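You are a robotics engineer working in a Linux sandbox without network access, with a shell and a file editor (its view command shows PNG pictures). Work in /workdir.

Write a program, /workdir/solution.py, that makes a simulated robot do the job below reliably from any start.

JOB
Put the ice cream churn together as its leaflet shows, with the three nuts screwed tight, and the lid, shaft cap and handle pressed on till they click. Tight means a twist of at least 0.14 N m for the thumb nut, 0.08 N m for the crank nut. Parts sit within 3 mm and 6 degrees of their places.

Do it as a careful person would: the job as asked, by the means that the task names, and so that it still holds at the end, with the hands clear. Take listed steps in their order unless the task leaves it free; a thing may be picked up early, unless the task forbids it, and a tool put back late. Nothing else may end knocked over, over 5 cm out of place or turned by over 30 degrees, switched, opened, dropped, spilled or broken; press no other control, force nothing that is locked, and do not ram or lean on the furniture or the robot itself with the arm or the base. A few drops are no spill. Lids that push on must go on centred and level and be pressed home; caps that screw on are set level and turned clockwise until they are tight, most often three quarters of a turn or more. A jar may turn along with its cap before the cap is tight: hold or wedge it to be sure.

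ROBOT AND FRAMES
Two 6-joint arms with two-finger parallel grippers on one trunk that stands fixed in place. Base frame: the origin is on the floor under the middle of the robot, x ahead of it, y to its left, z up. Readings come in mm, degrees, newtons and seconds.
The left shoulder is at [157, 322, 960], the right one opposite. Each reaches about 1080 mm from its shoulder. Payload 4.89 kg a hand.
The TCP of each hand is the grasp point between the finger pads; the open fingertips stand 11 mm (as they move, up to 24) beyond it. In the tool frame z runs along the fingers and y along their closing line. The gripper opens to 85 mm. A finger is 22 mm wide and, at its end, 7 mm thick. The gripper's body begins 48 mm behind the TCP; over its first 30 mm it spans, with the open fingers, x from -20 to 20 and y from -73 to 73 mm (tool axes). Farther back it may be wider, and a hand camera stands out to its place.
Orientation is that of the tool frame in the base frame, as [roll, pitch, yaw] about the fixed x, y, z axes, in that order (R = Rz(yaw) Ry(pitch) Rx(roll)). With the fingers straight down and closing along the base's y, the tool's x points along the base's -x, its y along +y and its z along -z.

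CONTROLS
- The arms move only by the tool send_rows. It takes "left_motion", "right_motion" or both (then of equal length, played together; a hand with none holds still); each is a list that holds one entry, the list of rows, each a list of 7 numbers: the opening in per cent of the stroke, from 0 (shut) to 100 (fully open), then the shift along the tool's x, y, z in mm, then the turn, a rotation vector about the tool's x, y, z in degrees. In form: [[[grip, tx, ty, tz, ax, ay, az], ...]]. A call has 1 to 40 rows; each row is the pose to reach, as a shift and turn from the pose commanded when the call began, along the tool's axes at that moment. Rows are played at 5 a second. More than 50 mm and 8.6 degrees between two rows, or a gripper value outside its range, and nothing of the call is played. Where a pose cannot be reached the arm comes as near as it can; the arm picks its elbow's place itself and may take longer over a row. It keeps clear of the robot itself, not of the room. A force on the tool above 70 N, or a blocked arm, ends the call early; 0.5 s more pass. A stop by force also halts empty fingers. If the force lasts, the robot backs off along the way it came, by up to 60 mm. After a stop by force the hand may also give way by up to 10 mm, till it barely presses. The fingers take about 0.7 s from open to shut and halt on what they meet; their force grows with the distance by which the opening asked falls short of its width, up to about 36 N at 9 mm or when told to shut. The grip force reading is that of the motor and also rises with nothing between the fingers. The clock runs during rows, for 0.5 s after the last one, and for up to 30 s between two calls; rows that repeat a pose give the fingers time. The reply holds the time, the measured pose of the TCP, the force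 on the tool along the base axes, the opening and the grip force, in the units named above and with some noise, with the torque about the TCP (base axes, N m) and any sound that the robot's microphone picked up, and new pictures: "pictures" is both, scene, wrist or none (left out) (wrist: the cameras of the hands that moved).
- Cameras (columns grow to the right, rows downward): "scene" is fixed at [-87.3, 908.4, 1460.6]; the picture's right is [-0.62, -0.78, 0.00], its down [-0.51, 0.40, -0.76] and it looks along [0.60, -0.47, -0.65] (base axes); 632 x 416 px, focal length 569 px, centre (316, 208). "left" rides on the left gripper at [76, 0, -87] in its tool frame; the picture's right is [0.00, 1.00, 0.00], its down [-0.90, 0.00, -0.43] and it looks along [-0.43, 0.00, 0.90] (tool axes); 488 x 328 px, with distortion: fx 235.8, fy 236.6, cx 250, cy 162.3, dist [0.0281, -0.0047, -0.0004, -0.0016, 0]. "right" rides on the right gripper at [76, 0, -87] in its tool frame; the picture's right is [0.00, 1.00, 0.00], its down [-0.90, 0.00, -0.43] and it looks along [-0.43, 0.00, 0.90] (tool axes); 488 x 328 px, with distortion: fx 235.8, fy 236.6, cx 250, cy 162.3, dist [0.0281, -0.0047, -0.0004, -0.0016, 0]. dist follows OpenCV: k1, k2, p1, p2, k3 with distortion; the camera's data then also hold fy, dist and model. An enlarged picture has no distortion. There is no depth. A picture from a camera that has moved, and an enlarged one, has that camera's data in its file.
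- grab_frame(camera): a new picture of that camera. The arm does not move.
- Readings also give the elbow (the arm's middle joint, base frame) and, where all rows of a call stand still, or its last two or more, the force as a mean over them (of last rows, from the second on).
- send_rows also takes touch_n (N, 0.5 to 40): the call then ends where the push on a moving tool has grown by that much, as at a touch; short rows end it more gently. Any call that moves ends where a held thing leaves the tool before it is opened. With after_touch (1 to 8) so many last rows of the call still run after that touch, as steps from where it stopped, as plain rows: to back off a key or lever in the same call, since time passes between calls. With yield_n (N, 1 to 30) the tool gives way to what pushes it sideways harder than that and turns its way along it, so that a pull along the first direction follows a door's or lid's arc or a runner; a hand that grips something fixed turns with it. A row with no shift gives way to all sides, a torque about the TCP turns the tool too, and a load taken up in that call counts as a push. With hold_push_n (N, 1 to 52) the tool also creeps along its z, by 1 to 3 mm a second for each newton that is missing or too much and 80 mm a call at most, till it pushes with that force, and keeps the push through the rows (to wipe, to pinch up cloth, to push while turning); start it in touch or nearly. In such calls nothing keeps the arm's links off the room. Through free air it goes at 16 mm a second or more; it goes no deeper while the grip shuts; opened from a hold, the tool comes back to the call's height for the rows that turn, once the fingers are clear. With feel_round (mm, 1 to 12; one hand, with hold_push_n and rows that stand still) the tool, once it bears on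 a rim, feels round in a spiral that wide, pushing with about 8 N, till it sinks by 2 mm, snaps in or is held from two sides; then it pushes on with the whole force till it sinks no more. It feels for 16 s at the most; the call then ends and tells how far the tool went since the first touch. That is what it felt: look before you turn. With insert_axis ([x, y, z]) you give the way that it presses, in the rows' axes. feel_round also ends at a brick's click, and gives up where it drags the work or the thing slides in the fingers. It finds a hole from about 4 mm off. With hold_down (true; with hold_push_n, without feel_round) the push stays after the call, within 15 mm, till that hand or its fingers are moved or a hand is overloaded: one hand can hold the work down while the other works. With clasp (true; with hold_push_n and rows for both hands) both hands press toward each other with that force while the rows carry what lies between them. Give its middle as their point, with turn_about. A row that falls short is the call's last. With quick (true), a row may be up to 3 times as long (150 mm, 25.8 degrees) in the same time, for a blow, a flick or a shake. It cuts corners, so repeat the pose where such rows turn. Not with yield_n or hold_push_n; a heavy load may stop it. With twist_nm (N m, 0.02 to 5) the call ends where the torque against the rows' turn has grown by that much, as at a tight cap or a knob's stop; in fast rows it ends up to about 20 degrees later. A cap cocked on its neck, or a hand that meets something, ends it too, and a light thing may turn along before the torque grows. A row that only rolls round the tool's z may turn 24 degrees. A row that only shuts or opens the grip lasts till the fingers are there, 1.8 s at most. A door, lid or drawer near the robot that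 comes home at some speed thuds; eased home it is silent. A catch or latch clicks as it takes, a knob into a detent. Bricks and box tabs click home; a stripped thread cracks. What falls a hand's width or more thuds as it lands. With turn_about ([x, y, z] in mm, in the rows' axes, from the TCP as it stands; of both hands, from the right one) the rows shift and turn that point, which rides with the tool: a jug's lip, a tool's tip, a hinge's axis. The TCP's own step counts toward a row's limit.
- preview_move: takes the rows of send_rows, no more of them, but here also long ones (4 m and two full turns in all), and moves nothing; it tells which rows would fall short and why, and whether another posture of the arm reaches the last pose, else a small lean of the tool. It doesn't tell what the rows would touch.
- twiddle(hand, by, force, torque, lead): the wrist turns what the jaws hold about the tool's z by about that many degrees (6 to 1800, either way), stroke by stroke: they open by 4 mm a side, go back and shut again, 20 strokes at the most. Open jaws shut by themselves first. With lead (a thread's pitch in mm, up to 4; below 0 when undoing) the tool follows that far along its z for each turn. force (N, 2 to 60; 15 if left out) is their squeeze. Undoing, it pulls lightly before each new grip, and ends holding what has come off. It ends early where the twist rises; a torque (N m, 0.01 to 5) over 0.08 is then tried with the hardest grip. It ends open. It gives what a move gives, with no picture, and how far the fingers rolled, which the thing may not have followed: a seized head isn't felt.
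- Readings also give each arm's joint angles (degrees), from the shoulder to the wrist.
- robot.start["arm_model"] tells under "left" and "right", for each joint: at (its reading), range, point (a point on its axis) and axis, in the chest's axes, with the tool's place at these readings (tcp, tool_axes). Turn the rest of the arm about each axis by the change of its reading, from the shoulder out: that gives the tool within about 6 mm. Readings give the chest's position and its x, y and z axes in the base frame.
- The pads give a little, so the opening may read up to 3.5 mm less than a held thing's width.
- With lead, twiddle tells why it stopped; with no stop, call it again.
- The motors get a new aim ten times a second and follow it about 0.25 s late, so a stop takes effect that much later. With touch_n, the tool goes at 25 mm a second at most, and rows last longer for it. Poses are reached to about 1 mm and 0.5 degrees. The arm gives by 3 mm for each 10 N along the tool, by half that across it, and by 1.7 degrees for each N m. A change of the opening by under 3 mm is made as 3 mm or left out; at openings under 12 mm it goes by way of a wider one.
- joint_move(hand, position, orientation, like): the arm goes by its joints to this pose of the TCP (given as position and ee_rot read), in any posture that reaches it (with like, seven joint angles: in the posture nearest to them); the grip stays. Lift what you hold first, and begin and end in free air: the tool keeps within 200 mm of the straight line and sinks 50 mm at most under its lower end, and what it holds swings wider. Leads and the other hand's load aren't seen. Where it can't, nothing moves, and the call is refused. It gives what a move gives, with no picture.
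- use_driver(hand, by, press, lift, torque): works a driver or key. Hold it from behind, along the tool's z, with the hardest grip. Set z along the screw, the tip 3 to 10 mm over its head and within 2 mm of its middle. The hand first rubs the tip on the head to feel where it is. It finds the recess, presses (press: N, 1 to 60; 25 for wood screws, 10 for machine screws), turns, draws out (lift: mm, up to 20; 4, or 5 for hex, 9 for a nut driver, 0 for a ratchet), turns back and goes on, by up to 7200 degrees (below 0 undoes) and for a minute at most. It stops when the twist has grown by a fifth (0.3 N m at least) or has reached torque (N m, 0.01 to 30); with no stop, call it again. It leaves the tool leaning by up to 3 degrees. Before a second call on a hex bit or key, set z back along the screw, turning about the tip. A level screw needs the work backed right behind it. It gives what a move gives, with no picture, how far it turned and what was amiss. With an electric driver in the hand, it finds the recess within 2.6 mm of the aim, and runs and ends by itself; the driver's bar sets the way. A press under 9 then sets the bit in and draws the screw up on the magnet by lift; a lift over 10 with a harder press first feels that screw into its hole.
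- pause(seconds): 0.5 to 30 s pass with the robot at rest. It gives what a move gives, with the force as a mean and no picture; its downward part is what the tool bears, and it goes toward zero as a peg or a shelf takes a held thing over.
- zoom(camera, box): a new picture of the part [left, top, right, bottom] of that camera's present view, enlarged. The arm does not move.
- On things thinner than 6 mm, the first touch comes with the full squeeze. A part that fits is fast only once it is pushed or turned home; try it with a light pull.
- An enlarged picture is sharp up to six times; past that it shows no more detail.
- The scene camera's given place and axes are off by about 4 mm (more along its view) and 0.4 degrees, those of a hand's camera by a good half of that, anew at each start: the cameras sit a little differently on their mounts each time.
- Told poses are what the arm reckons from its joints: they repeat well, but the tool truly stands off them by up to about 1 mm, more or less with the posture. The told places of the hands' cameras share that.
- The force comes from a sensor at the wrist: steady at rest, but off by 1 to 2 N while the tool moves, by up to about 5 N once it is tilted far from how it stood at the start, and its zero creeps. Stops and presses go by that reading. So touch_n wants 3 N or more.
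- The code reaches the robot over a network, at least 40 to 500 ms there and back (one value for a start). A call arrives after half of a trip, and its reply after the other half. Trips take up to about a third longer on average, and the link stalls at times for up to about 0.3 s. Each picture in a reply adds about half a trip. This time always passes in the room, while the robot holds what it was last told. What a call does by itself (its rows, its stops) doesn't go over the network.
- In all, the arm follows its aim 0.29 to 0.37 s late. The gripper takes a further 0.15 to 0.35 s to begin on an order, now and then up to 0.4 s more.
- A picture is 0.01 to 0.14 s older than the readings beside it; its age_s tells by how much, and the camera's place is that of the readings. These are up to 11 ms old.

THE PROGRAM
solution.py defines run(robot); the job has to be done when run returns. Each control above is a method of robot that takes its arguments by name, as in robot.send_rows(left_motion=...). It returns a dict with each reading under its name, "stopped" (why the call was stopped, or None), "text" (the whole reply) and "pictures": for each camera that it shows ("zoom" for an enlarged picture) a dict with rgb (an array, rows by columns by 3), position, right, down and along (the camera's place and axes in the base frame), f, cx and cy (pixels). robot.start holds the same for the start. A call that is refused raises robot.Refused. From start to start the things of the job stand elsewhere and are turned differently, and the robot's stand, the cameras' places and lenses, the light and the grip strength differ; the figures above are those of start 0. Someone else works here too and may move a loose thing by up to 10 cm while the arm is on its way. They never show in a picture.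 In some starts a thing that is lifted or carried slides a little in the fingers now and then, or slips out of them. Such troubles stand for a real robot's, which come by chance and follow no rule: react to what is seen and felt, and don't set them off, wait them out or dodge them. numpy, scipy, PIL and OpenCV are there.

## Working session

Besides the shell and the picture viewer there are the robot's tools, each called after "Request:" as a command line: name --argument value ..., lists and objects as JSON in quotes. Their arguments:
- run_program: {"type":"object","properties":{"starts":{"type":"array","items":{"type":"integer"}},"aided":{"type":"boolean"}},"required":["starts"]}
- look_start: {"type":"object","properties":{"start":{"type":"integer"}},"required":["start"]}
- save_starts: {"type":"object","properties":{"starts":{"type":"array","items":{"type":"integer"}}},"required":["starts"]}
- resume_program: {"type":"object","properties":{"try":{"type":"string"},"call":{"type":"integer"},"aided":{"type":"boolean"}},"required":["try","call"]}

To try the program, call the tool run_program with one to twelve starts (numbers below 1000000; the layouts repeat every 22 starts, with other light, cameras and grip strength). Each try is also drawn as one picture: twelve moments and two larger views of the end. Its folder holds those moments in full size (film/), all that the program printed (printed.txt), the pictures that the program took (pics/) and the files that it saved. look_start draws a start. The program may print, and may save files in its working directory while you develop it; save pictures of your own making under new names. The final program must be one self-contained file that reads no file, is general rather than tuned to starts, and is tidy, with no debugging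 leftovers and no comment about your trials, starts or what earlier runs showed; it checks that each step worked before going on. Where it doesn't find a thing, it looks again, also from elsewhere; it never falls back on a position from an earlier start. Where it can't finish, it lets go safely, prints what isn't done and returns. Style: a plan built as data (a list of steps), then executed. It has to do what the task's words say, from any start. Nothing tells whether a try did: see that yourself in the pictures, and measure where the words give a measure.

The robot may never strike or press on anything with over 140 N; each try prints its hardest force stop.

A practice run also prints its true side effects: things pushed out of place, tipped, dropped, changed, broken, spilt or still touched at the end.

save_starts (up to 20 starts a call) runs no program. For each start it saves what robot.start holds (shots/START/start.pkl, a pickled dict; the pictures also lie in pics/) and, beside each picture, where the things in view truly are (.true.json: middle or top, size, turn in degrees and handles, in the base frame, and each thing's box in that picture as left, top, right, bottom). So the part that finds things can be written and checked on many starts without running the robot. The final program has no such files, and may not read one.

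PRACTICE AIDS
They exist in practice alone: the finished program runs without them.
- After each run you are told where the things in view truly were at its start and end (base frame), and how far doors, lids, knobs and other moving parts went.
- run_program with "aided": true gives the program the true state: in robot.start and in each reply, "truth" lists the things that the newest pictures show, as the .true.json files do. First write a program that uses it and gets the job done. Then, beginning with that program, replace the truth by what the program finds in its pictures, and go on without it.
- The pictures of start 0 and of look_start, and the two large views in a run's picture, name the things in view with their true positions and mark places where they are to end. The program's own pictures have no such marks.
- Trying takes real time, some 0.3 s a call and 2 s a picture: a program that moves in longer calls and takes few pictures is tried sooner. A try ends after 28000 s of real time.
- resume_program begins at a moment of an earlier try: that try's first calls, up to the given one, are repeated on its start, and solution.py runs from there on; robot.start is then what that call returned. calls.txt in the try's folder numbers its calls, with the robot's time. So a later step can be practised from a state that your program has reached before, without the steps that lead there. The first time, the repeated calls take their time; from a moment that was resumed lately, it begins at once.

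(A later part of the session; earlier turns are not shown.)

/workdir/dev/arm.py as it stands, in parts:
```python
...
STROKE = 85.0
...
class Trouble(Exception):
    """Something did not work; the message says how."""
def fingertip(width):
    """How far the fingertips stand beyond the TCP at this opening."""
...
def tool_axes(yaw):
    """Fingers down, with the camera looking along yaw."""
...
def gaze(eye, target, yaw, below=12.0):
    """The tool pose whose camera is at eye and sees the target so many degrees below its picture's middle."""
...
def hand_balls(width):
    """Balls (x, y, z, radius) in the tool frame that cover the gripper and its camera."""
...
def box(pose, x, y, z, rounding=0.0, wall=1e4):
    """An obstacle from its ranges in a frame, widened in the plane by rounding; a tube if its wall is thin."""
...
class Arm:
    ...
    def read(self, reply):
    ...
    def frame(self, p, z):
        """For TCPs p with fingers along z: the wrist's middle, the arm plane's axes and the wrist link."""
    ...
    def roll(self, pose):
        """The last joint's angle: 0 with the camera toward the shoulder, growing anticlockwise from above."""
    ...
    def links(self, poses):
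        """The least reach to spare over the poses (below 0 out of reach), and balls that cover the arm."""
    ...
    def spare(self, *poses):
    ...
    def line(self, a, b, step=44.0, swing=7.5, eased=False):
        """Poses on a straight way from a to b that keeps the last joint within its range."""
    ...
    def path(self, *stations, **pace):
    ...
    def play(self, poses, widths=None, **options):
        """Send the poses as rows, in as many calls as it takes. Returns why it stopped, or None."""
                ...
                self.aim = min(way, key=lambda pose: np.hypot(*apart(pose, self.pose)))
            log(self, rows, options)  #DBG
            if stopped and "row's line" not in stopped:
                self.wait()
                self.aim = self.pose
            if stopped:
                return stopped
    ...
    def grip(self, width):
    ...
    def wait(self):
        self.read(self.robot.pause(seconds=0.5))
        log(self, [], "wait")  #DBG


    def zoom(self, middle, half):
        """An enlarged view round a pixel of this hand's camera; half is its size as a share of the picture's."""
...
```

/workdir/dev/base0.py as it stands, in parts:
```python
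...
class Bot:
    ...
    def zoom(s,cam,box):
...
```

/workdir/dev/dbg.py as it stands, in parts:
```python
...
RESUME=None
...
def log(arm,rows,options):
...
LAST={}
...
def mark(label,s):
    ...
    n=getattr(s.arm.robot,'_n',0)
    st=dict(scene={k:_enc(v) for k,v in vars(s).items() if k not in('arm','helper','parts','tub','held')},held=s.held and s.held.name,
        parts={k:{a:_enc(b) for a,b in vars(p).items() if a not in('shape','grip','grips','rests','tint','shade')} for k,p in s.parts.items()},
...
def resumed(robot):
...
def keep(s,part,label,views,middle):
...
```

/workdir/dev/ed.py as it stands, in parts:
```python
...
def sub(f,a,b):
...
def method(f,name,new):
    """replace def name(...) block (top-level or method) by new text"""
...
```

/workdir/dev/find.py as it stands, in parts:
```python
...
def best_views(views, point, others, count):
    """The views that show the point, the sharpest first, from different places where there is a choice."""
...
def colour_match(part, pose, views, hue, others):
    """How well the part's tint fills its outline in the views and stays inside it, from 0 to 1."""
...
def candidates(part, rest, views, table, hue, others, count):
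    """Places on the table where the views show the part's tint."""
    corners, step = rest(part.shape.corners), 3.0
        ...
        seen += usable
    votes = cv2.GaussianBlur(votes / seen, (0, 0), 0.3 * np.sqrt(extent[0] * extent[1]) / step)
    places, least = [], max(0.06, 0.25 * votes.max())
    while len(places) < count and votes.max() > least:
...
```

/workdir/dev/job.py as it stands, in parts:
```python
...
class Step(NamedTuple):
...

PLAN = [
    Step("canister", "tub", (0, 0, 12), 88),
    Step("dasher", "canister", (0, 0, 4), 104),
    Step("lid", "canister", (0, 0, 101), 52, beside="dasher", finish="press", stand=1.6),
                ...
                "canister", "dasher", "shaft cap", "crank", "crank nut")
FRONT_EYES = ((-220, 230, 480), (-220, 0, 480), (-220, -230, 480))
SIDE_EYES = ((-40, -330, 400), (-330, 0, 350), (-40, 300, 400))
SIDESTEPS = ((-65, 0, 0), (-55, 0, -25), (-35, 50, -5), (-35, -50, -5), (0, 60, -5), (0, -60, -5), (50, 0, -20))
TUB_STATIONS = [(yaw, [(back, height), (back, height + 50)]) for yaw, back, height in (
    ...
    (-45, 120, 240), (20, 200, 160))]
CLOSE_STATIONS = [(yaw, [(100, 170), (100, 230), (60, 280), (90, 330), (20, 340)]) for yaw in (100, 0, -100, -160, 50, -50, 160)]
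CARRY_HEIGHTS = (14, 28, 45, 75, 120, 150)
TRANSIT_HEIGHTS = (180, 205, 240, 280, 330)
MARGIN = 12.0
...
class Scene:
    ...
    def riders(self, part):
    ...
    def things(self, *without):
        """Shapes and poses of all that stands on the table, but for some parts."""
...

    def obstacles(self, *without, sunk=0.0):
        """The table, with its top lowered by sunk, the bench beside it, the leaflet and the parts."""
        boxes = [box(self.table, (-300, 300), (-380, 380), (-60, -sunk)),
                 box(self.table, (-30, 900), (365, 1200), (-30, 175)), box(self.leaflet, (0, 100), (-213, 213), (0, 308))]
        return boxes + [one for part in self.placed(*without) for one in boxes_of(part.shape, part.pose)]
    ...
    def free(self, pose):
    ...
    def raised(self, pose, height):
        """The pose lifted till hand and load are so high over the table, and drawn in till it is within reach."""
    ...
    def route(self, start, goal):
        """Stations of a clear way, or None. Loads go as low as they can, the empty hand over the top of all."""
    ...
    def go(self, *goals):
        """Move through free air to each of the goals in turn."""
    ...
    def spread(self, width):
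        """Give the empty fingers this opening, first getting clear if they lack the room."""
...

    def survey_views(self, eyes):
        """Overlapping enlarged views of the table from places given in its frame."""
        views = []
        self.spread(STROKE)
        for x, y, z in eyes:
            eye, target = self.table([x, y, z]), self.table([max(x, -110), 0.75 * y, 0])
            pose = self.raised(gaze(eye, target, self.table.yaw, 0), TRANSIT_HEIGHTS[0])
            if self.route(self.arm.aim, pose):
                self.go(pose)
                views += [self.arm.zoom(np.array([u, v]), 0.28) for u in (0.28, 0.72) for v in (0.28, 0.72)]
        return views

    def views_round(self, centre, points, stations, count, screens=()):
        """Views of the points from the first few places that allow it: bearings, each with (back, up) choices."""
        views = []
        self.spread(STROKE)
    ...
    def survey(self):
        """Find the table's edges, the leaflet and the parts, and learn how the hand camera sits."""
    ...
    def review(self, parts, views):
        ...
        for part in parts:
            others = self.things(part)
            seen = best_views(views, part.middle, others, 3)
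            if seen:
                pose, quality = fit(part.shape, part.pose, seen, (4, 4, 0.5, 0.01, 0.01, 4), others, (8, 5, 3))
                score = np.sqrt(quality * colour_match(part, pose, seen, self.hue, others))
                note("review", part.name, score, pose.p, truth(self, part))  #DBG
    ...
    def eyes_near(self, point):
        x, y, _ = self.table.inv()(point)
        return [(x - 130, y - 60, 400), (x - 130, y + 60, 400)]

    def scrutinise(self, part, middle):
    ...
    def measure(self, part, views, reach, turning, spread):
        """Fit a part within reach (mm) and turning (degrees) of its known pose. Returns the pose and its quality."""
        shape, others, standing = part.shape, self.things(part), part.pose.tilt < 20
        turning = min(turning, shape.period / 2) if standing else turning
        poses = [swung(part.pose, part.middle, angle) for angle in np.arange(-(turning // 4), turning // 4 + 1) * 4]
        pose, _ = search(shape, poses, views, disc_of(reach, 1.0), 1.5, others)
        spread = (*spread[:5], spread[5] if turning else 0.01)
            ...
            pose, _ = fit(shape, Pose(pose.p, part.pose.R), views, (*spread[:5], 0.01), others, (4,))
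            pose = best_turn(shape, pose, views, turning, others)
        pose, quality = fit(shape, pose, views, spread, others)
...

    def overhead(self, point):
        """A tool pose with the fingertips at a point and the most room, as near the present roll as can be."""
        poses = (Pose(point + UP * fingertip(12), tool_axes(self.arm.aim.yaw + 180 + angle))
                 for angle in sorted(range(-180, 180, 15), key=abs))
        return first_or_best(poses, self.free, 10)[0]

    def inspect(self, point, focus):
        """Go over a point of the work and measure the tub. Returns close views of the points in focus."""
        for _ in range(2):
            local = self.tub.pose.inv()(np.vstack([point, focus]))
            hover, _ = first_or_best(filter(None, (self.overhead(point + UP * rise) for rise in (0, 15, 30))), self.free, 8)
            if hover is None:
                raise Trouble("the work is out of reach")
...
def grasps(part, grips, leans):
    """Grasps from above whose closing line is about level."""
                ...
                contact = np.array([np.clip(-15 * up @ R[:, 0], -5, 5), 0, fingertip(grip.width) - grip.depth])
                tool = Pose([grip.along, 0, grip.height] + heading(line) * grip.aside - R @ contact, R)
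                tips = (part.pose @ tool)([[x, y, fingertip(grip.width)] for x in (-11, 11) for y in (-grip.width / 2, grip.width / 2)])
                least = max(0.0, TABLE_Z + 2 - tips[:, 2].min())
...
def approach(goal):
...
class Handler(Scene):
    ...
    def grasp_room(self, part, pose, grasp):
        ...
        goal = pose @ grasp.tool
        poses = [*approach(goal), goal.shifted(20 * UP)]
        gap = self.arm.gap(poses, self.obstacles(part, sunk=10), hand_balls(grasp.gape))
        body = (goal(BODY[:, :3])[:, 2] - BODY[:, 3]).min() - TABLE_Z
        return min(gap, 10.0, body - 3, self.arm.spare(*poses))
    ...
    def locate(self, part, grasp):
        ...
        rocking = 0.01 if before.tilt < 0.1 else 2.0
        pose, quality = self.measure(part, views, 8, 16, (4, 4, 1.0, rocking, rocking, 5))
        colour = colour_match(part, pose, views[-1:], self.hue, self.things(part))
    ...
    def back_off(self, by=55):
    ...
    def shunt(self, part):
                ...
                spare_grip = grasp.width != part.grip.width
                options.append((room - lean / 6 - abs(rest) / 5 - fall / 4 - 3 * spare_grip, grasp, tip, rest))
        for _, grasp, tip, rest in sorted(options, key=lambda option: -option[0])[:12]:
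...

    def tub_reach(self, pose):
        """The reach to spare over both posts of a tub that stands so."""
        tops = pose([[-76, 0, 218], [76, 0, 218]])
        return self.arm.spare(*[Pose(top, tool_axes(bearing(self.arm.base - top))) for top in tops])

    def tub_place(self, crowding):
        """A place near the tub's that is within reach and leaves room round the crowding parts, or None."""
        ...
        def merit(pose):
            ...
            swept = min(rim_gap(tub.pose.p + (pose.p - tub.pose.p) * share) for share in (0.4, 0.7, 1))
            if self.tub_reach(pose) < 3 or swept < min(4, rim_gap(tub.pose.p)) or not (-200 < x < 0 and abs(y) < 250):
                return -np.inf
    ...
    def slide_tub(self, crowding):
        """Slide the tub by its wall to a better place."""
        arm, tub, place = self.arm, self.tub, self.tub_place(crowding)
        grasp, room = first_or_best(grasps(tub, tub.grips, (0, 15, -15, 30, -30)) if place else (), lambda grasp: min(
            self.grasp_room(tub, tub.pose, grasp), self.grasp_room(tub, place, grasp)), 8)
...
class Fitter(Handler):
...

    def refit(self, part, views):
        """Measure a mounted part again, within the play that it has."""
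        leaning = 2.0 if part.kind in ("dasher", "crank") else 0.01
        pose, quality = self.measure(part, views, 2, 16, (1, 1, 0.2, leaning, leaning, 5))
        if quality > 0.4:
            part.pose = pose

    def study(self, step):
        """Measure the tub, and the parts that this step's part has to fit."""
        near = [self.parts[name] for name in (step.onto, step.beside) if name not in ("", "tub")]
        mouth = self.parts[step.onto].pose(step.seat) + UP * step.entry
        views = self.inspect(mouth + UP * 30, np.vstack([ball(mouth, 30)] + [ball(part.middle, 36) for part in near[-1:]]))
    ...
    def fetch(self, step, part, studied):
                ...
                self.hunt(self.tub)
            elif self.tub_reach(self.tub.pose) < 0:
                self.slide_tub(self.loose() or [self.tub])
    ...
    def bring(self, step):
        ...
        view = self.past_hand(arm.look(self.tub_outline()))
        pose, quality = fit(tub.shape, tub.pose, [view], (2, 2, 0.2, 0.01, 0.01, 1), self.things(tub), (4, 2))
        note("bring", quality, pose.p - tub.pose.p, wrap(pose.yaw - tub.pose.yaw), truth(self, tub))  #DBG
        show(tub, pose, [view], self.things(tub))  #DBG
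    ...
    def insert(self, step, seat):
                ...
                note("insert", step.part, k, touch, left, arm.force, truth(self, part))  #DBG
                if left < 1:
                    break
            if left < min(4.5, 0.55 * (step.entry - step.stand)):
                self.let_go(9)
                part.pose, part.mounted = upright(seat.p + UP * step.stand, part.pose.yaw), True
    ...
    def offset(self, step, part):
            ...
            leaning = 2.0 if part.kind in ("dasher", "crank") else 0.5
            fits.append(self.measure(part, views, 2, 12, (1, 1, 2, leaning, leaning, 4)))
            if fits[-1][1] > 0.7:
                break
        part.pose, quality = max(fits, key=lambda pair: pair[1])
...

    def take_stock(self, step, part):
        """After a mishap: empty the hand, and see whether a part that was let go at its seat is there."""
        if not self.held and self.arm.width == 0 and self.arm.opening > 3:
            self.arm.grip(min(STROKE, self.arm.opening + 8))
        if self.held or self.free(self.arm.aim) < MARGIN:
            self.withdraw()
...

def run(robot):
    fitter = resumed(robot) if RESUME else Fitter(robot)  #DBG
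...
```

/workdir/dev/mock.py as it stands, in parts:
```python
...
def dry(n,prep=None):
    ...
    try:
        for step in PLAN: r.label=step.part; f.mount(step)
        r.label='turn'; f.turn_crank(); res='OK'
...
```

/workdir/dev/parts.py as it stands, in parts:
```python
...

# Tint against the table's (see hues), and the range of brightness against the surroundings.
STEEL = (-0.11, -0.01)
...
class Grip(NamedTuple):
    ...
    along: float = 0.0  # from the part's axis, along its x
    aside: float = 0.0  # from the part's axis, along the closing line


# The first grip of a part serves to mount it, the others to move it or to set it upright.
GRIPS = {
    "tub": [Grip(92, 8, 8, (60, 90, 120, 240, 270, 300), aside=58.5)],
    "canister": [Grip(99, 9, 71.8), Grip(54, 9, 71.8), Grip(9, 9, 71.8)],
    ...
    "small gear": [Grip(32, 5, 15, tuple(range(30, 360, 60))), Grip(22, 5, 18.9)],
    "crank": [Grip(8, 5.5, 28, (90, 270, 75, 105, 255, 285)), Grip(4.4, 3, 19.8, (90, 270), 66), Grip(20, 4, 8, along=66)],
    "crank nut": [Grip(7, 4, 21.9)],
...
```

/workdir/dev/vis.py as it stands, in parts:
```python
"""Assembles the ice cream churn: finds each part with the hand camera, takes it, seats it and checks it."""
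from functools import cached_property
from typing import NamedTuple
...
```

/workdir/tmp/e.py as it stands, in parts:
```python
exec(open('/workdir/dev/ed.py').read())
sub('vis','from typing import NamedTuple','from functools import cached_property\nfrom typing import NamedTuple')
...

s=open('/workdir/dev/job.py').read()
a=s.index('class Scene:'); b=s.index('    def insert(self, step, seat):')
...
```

```bash
cd /workdir && cp dev/job.py tmp/job_v3.py && cat > tmp/e4.py <<'E'
exec(open('/workdir/dev/ed.py').read())
# ---- parts
sub('parts','''# Tint against the table's''','''BRIDGED_TUB = Shape([*SHAPES["tub"].solids, block(-89, 89, 17.05, 138, 147.4)], 180)

# Tint against the table's''')
sub('parts','''    aside: float = 0.0  # from the part's axis, along the closing line
''','''    aside: float = 0.0  # from the part's axis, along the closing line
    shy: float = 0.0  # across the closing line, away from the part's x
''')
sub('parts','''"tub": [Grip(92, 8, 8, (60, 90, 120, 240, 270, 300), aside=58.5)],''','''"tub": [Grip(92, 8, 8, (60, 90, 120, 240, 270, 300), aside=58.5), *[Grip(108, 5, 15.8, (90, 270), x) for x in (-76, 76)]],''')
sub('parts','''"crank": [Grip(8, 5.5, 28, (90, 270, 75, 105, 255, 285)), Grip(4.4, 3, 19.8, (90, 270), 66), Grip(20, 4, 8, along=66)],''',
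'''"crank": [Grip(8, 5.5, 26, (60, 120, 240, 300), shy=5), Grip(4.4, 3, 13.8, (90, 270), 32), Grip(20, 4, 8, along=66)],''')
sub('job','''                tool = Pose([grip.along, 0, grip.height] + heading(line) * grip.aside - R @ contact, R)
''','''                shift = heading(line) * grip.aside + heading(line + 90) * grip.shy * np.sign(heading(line)[1])
                tool = Pose([grip.along, 0, grip.height] + shift - R @ contact, R)
''')
# ---- arm
sub('arm','''            log(self, rows, options)  #DBG
            if stopped and''','''            log(self, rows, options)  #DBG
            if "as far as the arm can" in self.reply["text"] and max(apart(self.aim, self.pose)) > 3:
                self.aim = self.pose
                raise Trouble("the arm fell short of its goal")
            if stopped and''')
sub('arm','''        log(self, [], "wait")  #DBG


''','''        log(self, [], "wait")  #DBG

''')
# ---- find
sub('find','''    votes = cv2.GaussianBlur(votes / seen, (0, 0), 0.3 * np.sqrt(extent[0] * extent[1]) / step)
''','''    blur = 0.3 * np.sqrt(extent[0] * extent[1]) / step
    votes = cv2.GaussianBlur(votes / seen, (0, 0), blur) - 0.8 * cv2.GaussianBlur(votes / seen, (0, 0), 3 * blur)
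    leaflet = table.inv()(others[0][1].p)
    votes[(x > leaflet[0]) & (np.abs(y - leaflet[1]) < 210)] = 0
''')
sub('find','''"""Places on the table where the views show the part's tint."""''','''"""Places on the table where the views show a spot of the part's tint. The first of the others is the leaflet."""''')
sub('find','places, least = [], max(0.06, 0.25 * votes.max())','places, least = [], max(0.04, 0.25 * votes.max())')
# ---- job
sub('job','''FRONT_EYES = ((-220, 230, 480), (-220, 0, 480), (-220, -230, 480))
SIDE_EYES = ((-40, -330, 400), (-330, 0, 350), (-40, 300, 400))
''','''PARKED = Pose([-20, -900, 1100], tool_axes(-60))
OWN_BODY = [box(Pose(), (-40, 170), (-540, 540), (700, 820)), box(Pose([60, -420, 0]), (0, 0), (0, 0), (800, 1060), 100),
            box(Pose([185, -470, 0]), (0, 0), (0, 0), (860, 1480), 95)]
# Places for the camera and the points that it looks at, in the table's frame.
FRONT_EYES = [((-220, y, 480), (-110, 0.75 * y, 0)) for y in (230, 0, -230)]
SIDE_EYES = [((-140, -290, 360), (30, -290, 0)), ((-330, 0, 350), (-110, 0, 0)), ((-150, 290, 340), (90, 290, 0))]
''')
sub('job','''for yaw in (100, 0, -100, -160, 50, -50, 160)]
''','''for yaw in (100, 0, -100, -160, 50, -50, 160)]
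CLOSE_STATIONS += [(yaw, [(170, 200), (230, 220), (290, 240)]) for yaw in (30, -30, 0)]
''')
sub('job','''"""The table, with its top lowered by sunk, the bench beside it, the leaflet and the parts."""
        boxes = [box(self.table, (-300, 300), (-380, 380), (-60, -sunk)),
''','''"""The table, with its top lowered by sunk, the rest of the robot, the bench, the leaflet and the parts."""
        boxes = [box(self.table, (-300, 300), (-380, 380), (-60, -sunk)), *OWN_BODY,
''')
method('job','survey_views','''
    def survey_views(self, eyes):
        """Overlapping enlarged views of the table."""
        views = []
        self.spread(STROKE)
        for eye, target in eyes:
            pose = self.raised(gaze(self.table(eye), self.table(target), self.table.yaw, 0), TRANSIT_HEIGHTS[0])
            for pull in (0, 40, 80, 120):
                station = pose.shifted(pull * unit(level(self.arm.base + [350, 0, 0] - pose.p)))
                if self.free(station) > MARGIN and self.route(self.arm.aim, station):
                    self.go(station)
                    views += [self.arm.zoom(np.array([u, v]), 0.28) for u in (0.28, 0.72) for v in (0.28, 0.72)]
                    break
        return views
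''')
sub('job','''        return [(x - 130, y - 60, 400), (x - 130, y + 60, 400)]
''','''        return [((x - 130, y + side, 400), (x - 30, y, 0)) for side in (-60, 60)]
''')
sub('job','''    def obstacles(self, *without, sunk=0.0):''','''    def subject(self, part):
        """The shape to look for and the things that may hide it. A bridged tub shows its turn by the bridge."""
        bridge = self.parts["bridge"]
        return (BRIDGED_TUB, self.things(part, bridge)) if part is self.tub and bridge.mounted else (part.shape, self.things(part))

    def obstacles(self, *without, sunk=0.0):''')
sub('job','''            others = self.things(part)
            seen = best_views(views, part.middle, others, 3)
            if seen:
                pose, quality = fit(part.shape, part.pose, seen,''','''            shape, others = self.subject(part)
            seen = best_views(views, part.middle, self.things(part, *self.riders(part)), 3)
            if seen:
                pose, quality = fit(shape, part.pose, seen,''')
sub('job','''score = np.sqrt(quality * colour_match(part, pose, seen, self.hue, others))''','''score = np.sqrt(quality * colour_match(part, pose, seen, self.hue, self.things(part)))''')
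sub('job','''        shape, others, standing = part.shape, self.things(part), part.pose.tilt < 20
        turning = min(turning, shape.period / 2) if standing else turning
        poses = [swung(part.pose, part.middle, angle) for angle in np.arange(-(turning // 4), turning // 4 + 1) * 4]
''','''        (shape, others), standing = self.subject(part), part.pose.tilt < 20
        turning, pivot = min(turning, shape.period / 2) if standing else turning, part.pose.p if part.mounted else part.middle
        poses = [swung(part.pose, pivot, angle) for angle in np.arange(-(turning // 4), turning // 4 + 1) * 4]
''')
sub('job','''            pose = best_turn(shape, pose, views, turning, others)''','''            pose = best_turn(shape, pose, views, min(turning, 16), others)''')
method('job','overhead','''
    def overhead(self, point):
        """A tool pose with the fingertips at a point and the most room, as near the present roll as can be."""
        poses = [Pose(point + UP * fingertip(12), tool_axes(self.arm.aim.yaw + 180 + angle))
                 for angle in sorted(range(-180, 180, 15), key=abs)]
        return first_or_best(poses, self.free, 10)[0] or poses[0]
''')
sub('job','''            local = self.tub.pose.inv()(np.vstack([point, focus]))
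            hover, _ = first_or_best(filter(None, (self.overhead(point + UP * rise) for rise in (0, 15, 30))), self.free, 8)
''','''            local, home = self.tub.pose.inv()(np.vstack([point, focus])), unit(level(self.arm.base - point))
            hovers = (self.overhead(point + UP * rise + home * pull) for rise, pull in ((0, 0), (15, 0), (30, 0), (30, 30), (50, 70)))
            hover, _ = first_or_best(hovers, self.free, 8)
''')
sub('job','''        gap = self.arm.gap(poses, self.obstacles(part, sunk=10), hand_balls(grasp.gape))
''','''        boxes = self.obstacles(part, *(() if pose is part.pose else self.riders(part)), sunk=10)
        gap = self.arm.gap(poses, boxes, hand_balls(grasp.gape))
''')
sub('job','''        pose, quality = self.measure(part, views, 8, 16, (4, 4, 1.0, rocking, rocking, 5))''','''        pose, quality = self.measure(part, views, 8, 24, (4, 4, 1.0, rocking, rocking, 5))''')
sub('job','''options.append((room - lean / 6 - abs(rest) / 5 - fall / 4 - 3 * spare_grip, grasp, tip, rest))''','''options.append((room - lean / 6 - abs(rest) / 5 - fall / 4 - 3 * spare_grip - 8 * (tip != rest), grasp, tip, rest))''')
method('job','tub_reach','''
    def tub_reach(self, pose):
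        """The reach to spare over the posts and the middle of a tub that stands so."""
        tops = pose([[-76, 0, 216], [76, 0, 216], [0, 0, 282]])
        return self.arm.spare(*[Pose(top, tool_axes(bearing(self.arm.base - top))) for top in tops])
''')
sub('job','if self.tub_reach(pose) < 3 or swept','if self.tub_reach(pose) < 18 or swept')
sub('job','''"""Slide the tub by its wall to a better place."""''','''"""Slide the tub by its wall or by a post to a better place."""''')
sub('job','grasps(tub, tub.grips, (0, 15, -15, 30, -30))','grasps(tub, tub.grips, (0, 15, -15, 30, -30, 55, -55))')
sub('job','elif self.tub_reach(self.tub.pose) < 0:','elif self.tub_reach(self.tub.pose) < (0 if self.riders(self.tub) else 10):')
method('job','refit','''
    def refit(self, part, views):
        """Measure a mounted part again: within the play that it has or, if it is not there, in every turn."""
        leaning = 2.0 if part.kind in ("dasher", "crank") else 0.01
        pose, quality = self.measure(part, views, 2, 16, (1, 1, 0.2, leaning, leaning, 5))
        if quality < 0.6 and part.kind in ("dasher", "large gear", "small gear", "crank"):
            pose, quality = max((pose, quality), self.measure(part, views, 2, 180, (1, 1, 0.2, leaning, leaning, 5)),
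                                key=lambda pair: pair[1])
        if quality > 0.4:
            part.pose = pose
''')
sub('job','''        pose, quality = fit(tub.shape, tub.pose, [view], (2, 2, 0.2, 0.01, 0.01, 1), self.things(tub), (4, 2))
''','''        shape, others = self.subject(tub)
        pose, quality = fit(shape, tub.pose, [view], (2, 2, 0.2, 0.01, 0.01, 1), others, (4, 2))
''')
sub('job','''                if left < 1:
                    break
            if left < min(4.5, 0.55 * (step.entry - step.stand)):
''','''                if left < -3.5 or abs(arm.opening - self.held_width) > 1.4:
                    raise Trouble(f"the {part.name} has missed its seat")
                if left < 1:
                    break
            if left < min(4.5, 0.55 * (step.entry - step.stand)):
''')
sub('job','''            fits.append(self.measure(part, views, 2, 12, (1, 1, 2, leaning, leaning, 4)))
            if fits[-1][1] > 0.7:
''','''            fits.append(self.measure(part, views, 2, 32, (1, 1, 2, leaning, leaning, 4)))
            if fits[-1][1] > 0.7:
''')
s=open('/workdir/dev/job.py').read(); i=s.index('def run(robot):')
s=s[:i].rstrip('\n')+'''

    def park(self):
        """Take the second arm, which the job does not need, out of the way."""
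        helper = self.helper
        helper.play(helper.path(helper.aim, Pose([330, -700, 1150], tool_axes(-30)), PARKED, step=100, swing=20, eased=True), quick=True)

    def stand_back(self):
        """Leave nothing in the hand, and take it up and away from the work."""
        if self.held:
            self.lift_clear()
            self.put_aside()
        self.loosen()
        if self.free(self.arm.aim) < MARGIN:
            self.back_off(45)
        self.go(self.raised(self.arm.aim, TRANSIT_HEIGHTS[-1]))


PLAN = [
    ("park the right arm", Fitter.park),
    ("find the parts", Fitter.survey),
    *[(f"mount the {step.part}", partial(Fitter.mount, step=step)) for step in STEPS],
    ("turn the crank to where the leaflet shows it", Fitter.turn_crank),
]


def run(robot):
    fitter, to_do = Fitter(robot), list(PLAN)
    fitter, to_do = (resumed(robot), resumed_plan()) if RESUME else (fitter, to_do)  #DBG
    try:
        while to_do:
            mark(to_do[0][0], fitter)  #DBG
            to_do[0][1](fitter)
            to_do.pop(0)
        mark("end", fitter)  #DBG
        print("The churn is put together.")
    except Trouble as trouble:
        print(f"Stopped: {trouble}. Not done: {'; '.join(label for label, _ in to_do)}.")
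    try:
        fitter.stand_back()
    except Trouble as trouble:
        print(f"The hand could not be cleared: {trouble}.")
'''
s=s.replace('\nPLAN = [\n    Step(','\nSTEPS = [\n    Step(')
open('/workdir/dev/job.py','w').write(s)
sub('job','''    def take_stock(self, step, part):
        """After a mishap: empty the hand, and see whether a part that was let go at its seat is there."""
        if not self.held and self.arm.width == 0 and self.arm.opening > 3:
            self.arm.grip(min(STROKE, self.arm.opening + 8))
''','''    def loosen(self):
        """Open fingers that are shut on something which they do not carry."""
        if not self.held and self.arm.width == 0 and self.arm.opening > 3:
            self.arm.grip(min(STROKE, self.arm.opening + 8))

    def take_stock(self, step, part):
        """After a mishap: empty the hand, and see whether a part that was let go at its seat is there."""
        self.loosen()
''')
sub('vis','from functools import cached_property','from functools import cached_property, partial')
sub('dbg',"    st=dict(scene=","    st=dict(label=label,scene=")
sub('dbg','''
DROPS=0''','''def resumed_plan():
    label=pickle.loads(base64.b64decode(RESUME))['label']; names=[l for l,_ in PLAN]
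    label={'turn':names[-1]}.get(label,label); return PLAN[names.index(label if label in names else 'mount the '+label):]
DROPS=0''')
sub('mock','for step in PLAN: r.label','for step in STEPS: r.label')
E
python3 tmp/e4.py && sed -i "s/    label=pickle.loads(base64.b64decode(RESUME))\['label'\]; names/    label=pickle.loads(base64.b64decode(RESUME)).get('label') or LABEL; names/" dev/dbg.py && cat > dev/x_survey.py <<'E'
def run(robot):
    f=Fitter(robot); mark('s',f)
    h=f.helper
    h.play(h.line(h.aim,Pose([330,-700,1150],tool_axes(-30)),step=100,swing=20,eased=True),quick=True)
    base=h.aim
    look=Pose([250,-720,1200],turn('z',-100)@turn('y',-50)@np.diag([-1.,1,-1]))
    h.play(h.line(h.aim,look,step=100,swing=20,eased=True),quick=True); robot.grab_frame(camera='right')
    h.play(h.line(h.aim,base,step=100,swing=20,eased=True),quick=True)
    got=[]; sv=f.survey_views
    def spyv(eyes): v=sv(eyes); got.append(v); return v
    f.survey_views=spyv
    f.survey()
    if len(got)<2: f.survey_views(SIDE_EYES)
    vs=[v for g in got for v in g]
    for v in vs: v.camera=v.told@f.arm.mount
    LAST['truth']=None; keep(f,f.tub,'survey',vs,(len(got[0]),f.arm.mount.p,f.arm.mount.R)); mark('e',f)
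    print([p.name for p in f.parts.values() if p.astray],[len(g) for g in got])
E
python3 dev/build.py dev/x_survey.py && python3 - <<'E'
exec(open('/workdir/dev/tools.py').read())
s=state('018_start7/state_621.pkl')
print(s.helper.links([PARKED])[0], s.helper.roll(PARKED)); print(s.helper.links([PARKED])[1][0][[0,3,5,8,16]].round())
for t in (Pose([330,-700,1150],tool_axes(-30)),Pose([250,-720,1200],turn('z',-100)@turn('y',-50)@np.diag([-1.,1,-1]))): print(s.helper.spare(t),s.helper.roll(t),t.R[:,2])
p=s.parts['crank']; p.pose=upright([500,0,740])
print([(g.line,g.width,g.tool.p.round(1)) for g in grasps(p,p.grips,[0])])
print([(g.line,g.lean,g.width,round(s.grasp_room(s.tub,s.tub.pose,g),1)) for g in grasps(s.tub,s.tub.grips,(0, 15, -15, 30, -30, 55, -55)) if g.width>10])
E
```

```text
2205 lines
283.71095670012176 55.44628606471027
[[ 185. -479.  960.   66.]
 [ 190. -467. 1215.   66.]
 [ 194. -460. 1384.   66.]
 [  69. -400. 1384.   68.]
 [ -98. -752. 1342.   52.]]
307.11203946293426 36.19271516306279 [ 0.  0. -1.]
186.2408697833319 -28.273740631912506 [-0.13 -0.75 -0.64]
[(60, 26, array([-4.3,  2.5, 26. ])), (120, 26, array([-4.3, -2.5, 26. ])), (240, 26, array([-4.3,  2.5, 26. ])), (300, 26, array([-4.3, -2.5, 26. ])), (90, 13.8, array([32. ,  0. , 25.9])), (270, 13.8, array([32. ,  0. , 25.9])), (0, 8, array([66. ,  0. , 39.9])), (15, 8, array([66. ,  0. , 39.9])), (30, 8, array([66. ,  0. , 39.9])), (45, 8, array([66. ,  0. , 39.9])), (60, 8, array([66. ,  0. , 39.9])), (75, 8, array([66. ,  0. , 39.9])), (90, 8, array([66. ,  0. , 39.9])), (105, 8, array([66. ,  0. , 39.9])), (120, 8, array([66. ,  0. , 39.9])), (135, 8, array([66. ,  0. , 39.9])), (150, 8, array([66. ,  0. , 39.9])), (165, 8, array([66. ,  0. , 39.9])), (180, 8, array([66. ,  0. , 39.9])), (195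, 8, array([66. ,  0. , 39.9])), (210, 8, array([66. ,  0. , 39.9])), (225, 8, array([66. ,  0. , 39.9])), (240, 8, array([66. ,  0. , 39.9])), (255, 8, array([66. ,  0. , 39.9])), (270, 8, array([66. ,  0. , 39.9])), (285, 8, array([66. ,  0. , 39.9])), (300, 8, array([66. ,  0. , 39.9])), (315, 8, array([66. ,  0. , 39.9])), (330, 8, array([66. ,  0. , 39.9])), (345, 8, array([66. ,  0. , 39.9]))]
[(90, 0, 15.8, np.float64(-18.0)), (90, 15, 15.8, np.float64(-15.1)), (90, -15, 15.8, np.float64(-6.4)), (90, 30, 15.8, np.float64(-17.6)), (90, -30, 15.8, np.float64(-0.7)), (90, 55, 15.8, np.float64(-25.5)), (90, -55, 15.8, np.float64(-0.7)), (270, 0, 15.8, np.float64(-1.5)), (270, 15, 15.8, np.float64(-0.7)), (270, -15, 15.8, np.float64(-15.1)), (270, 30, 15.8, np.float64(-0.7)), (270, 55, 15.8, np.float64(-0.7)), (90, 0, 15.8, np.float64(-10.9)), (90, 15, 15.8, np.float64(-0.8)), (90, -15, 15.8, np.float64(-25.0)), (90, 30, 15.8, np.float64(-0.8)), (90, 55, 15.8, np.float64(-0.7)), (270, 0, 15.8, np.float64(-1.4)), (270, 15, 15.8, np.float64(-0.7)), (270, -15, 15.8, np.float64(-0.8)), (270, 30, 15.8, np.float64(-16.9)), (270, -30, 15.8, np.float64(-0.8)), (270, 55, 15.8, np.float64(-25.7)), (270, -55, 15.8, np.float64(-0.7))]
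```

```bash
cd /workdir && cat > tmp/e5.py <<'E'
exec(open('/workdir/dev/ed.py').read())
sub('job','poses = [*approach(goal), goal.shifted(20 * UP)]','poses = [*approach(goal), goal.shifted(UP * (0 if part is self.tub else 20))]')
sub('job','''        grasp, room = first_or_best(grasps(tub, tub.grips, (0, 15, -15, 30, -30, 55, -55)) if place else (), lambda grasp: min(
''','''        options = [*grasps(tub, tub.grips[:1], (0, 15, -15, 30, -30)), *grasps(tub, tub.grips[1:], (55, -55))]
        grasp, room = first_or_best(options if place else (), lambda grasp: min(
''')
E
python3 tmp/e5.py && python3 dev/build.py dev/x_survey.py
```

```text
2206 lines
```

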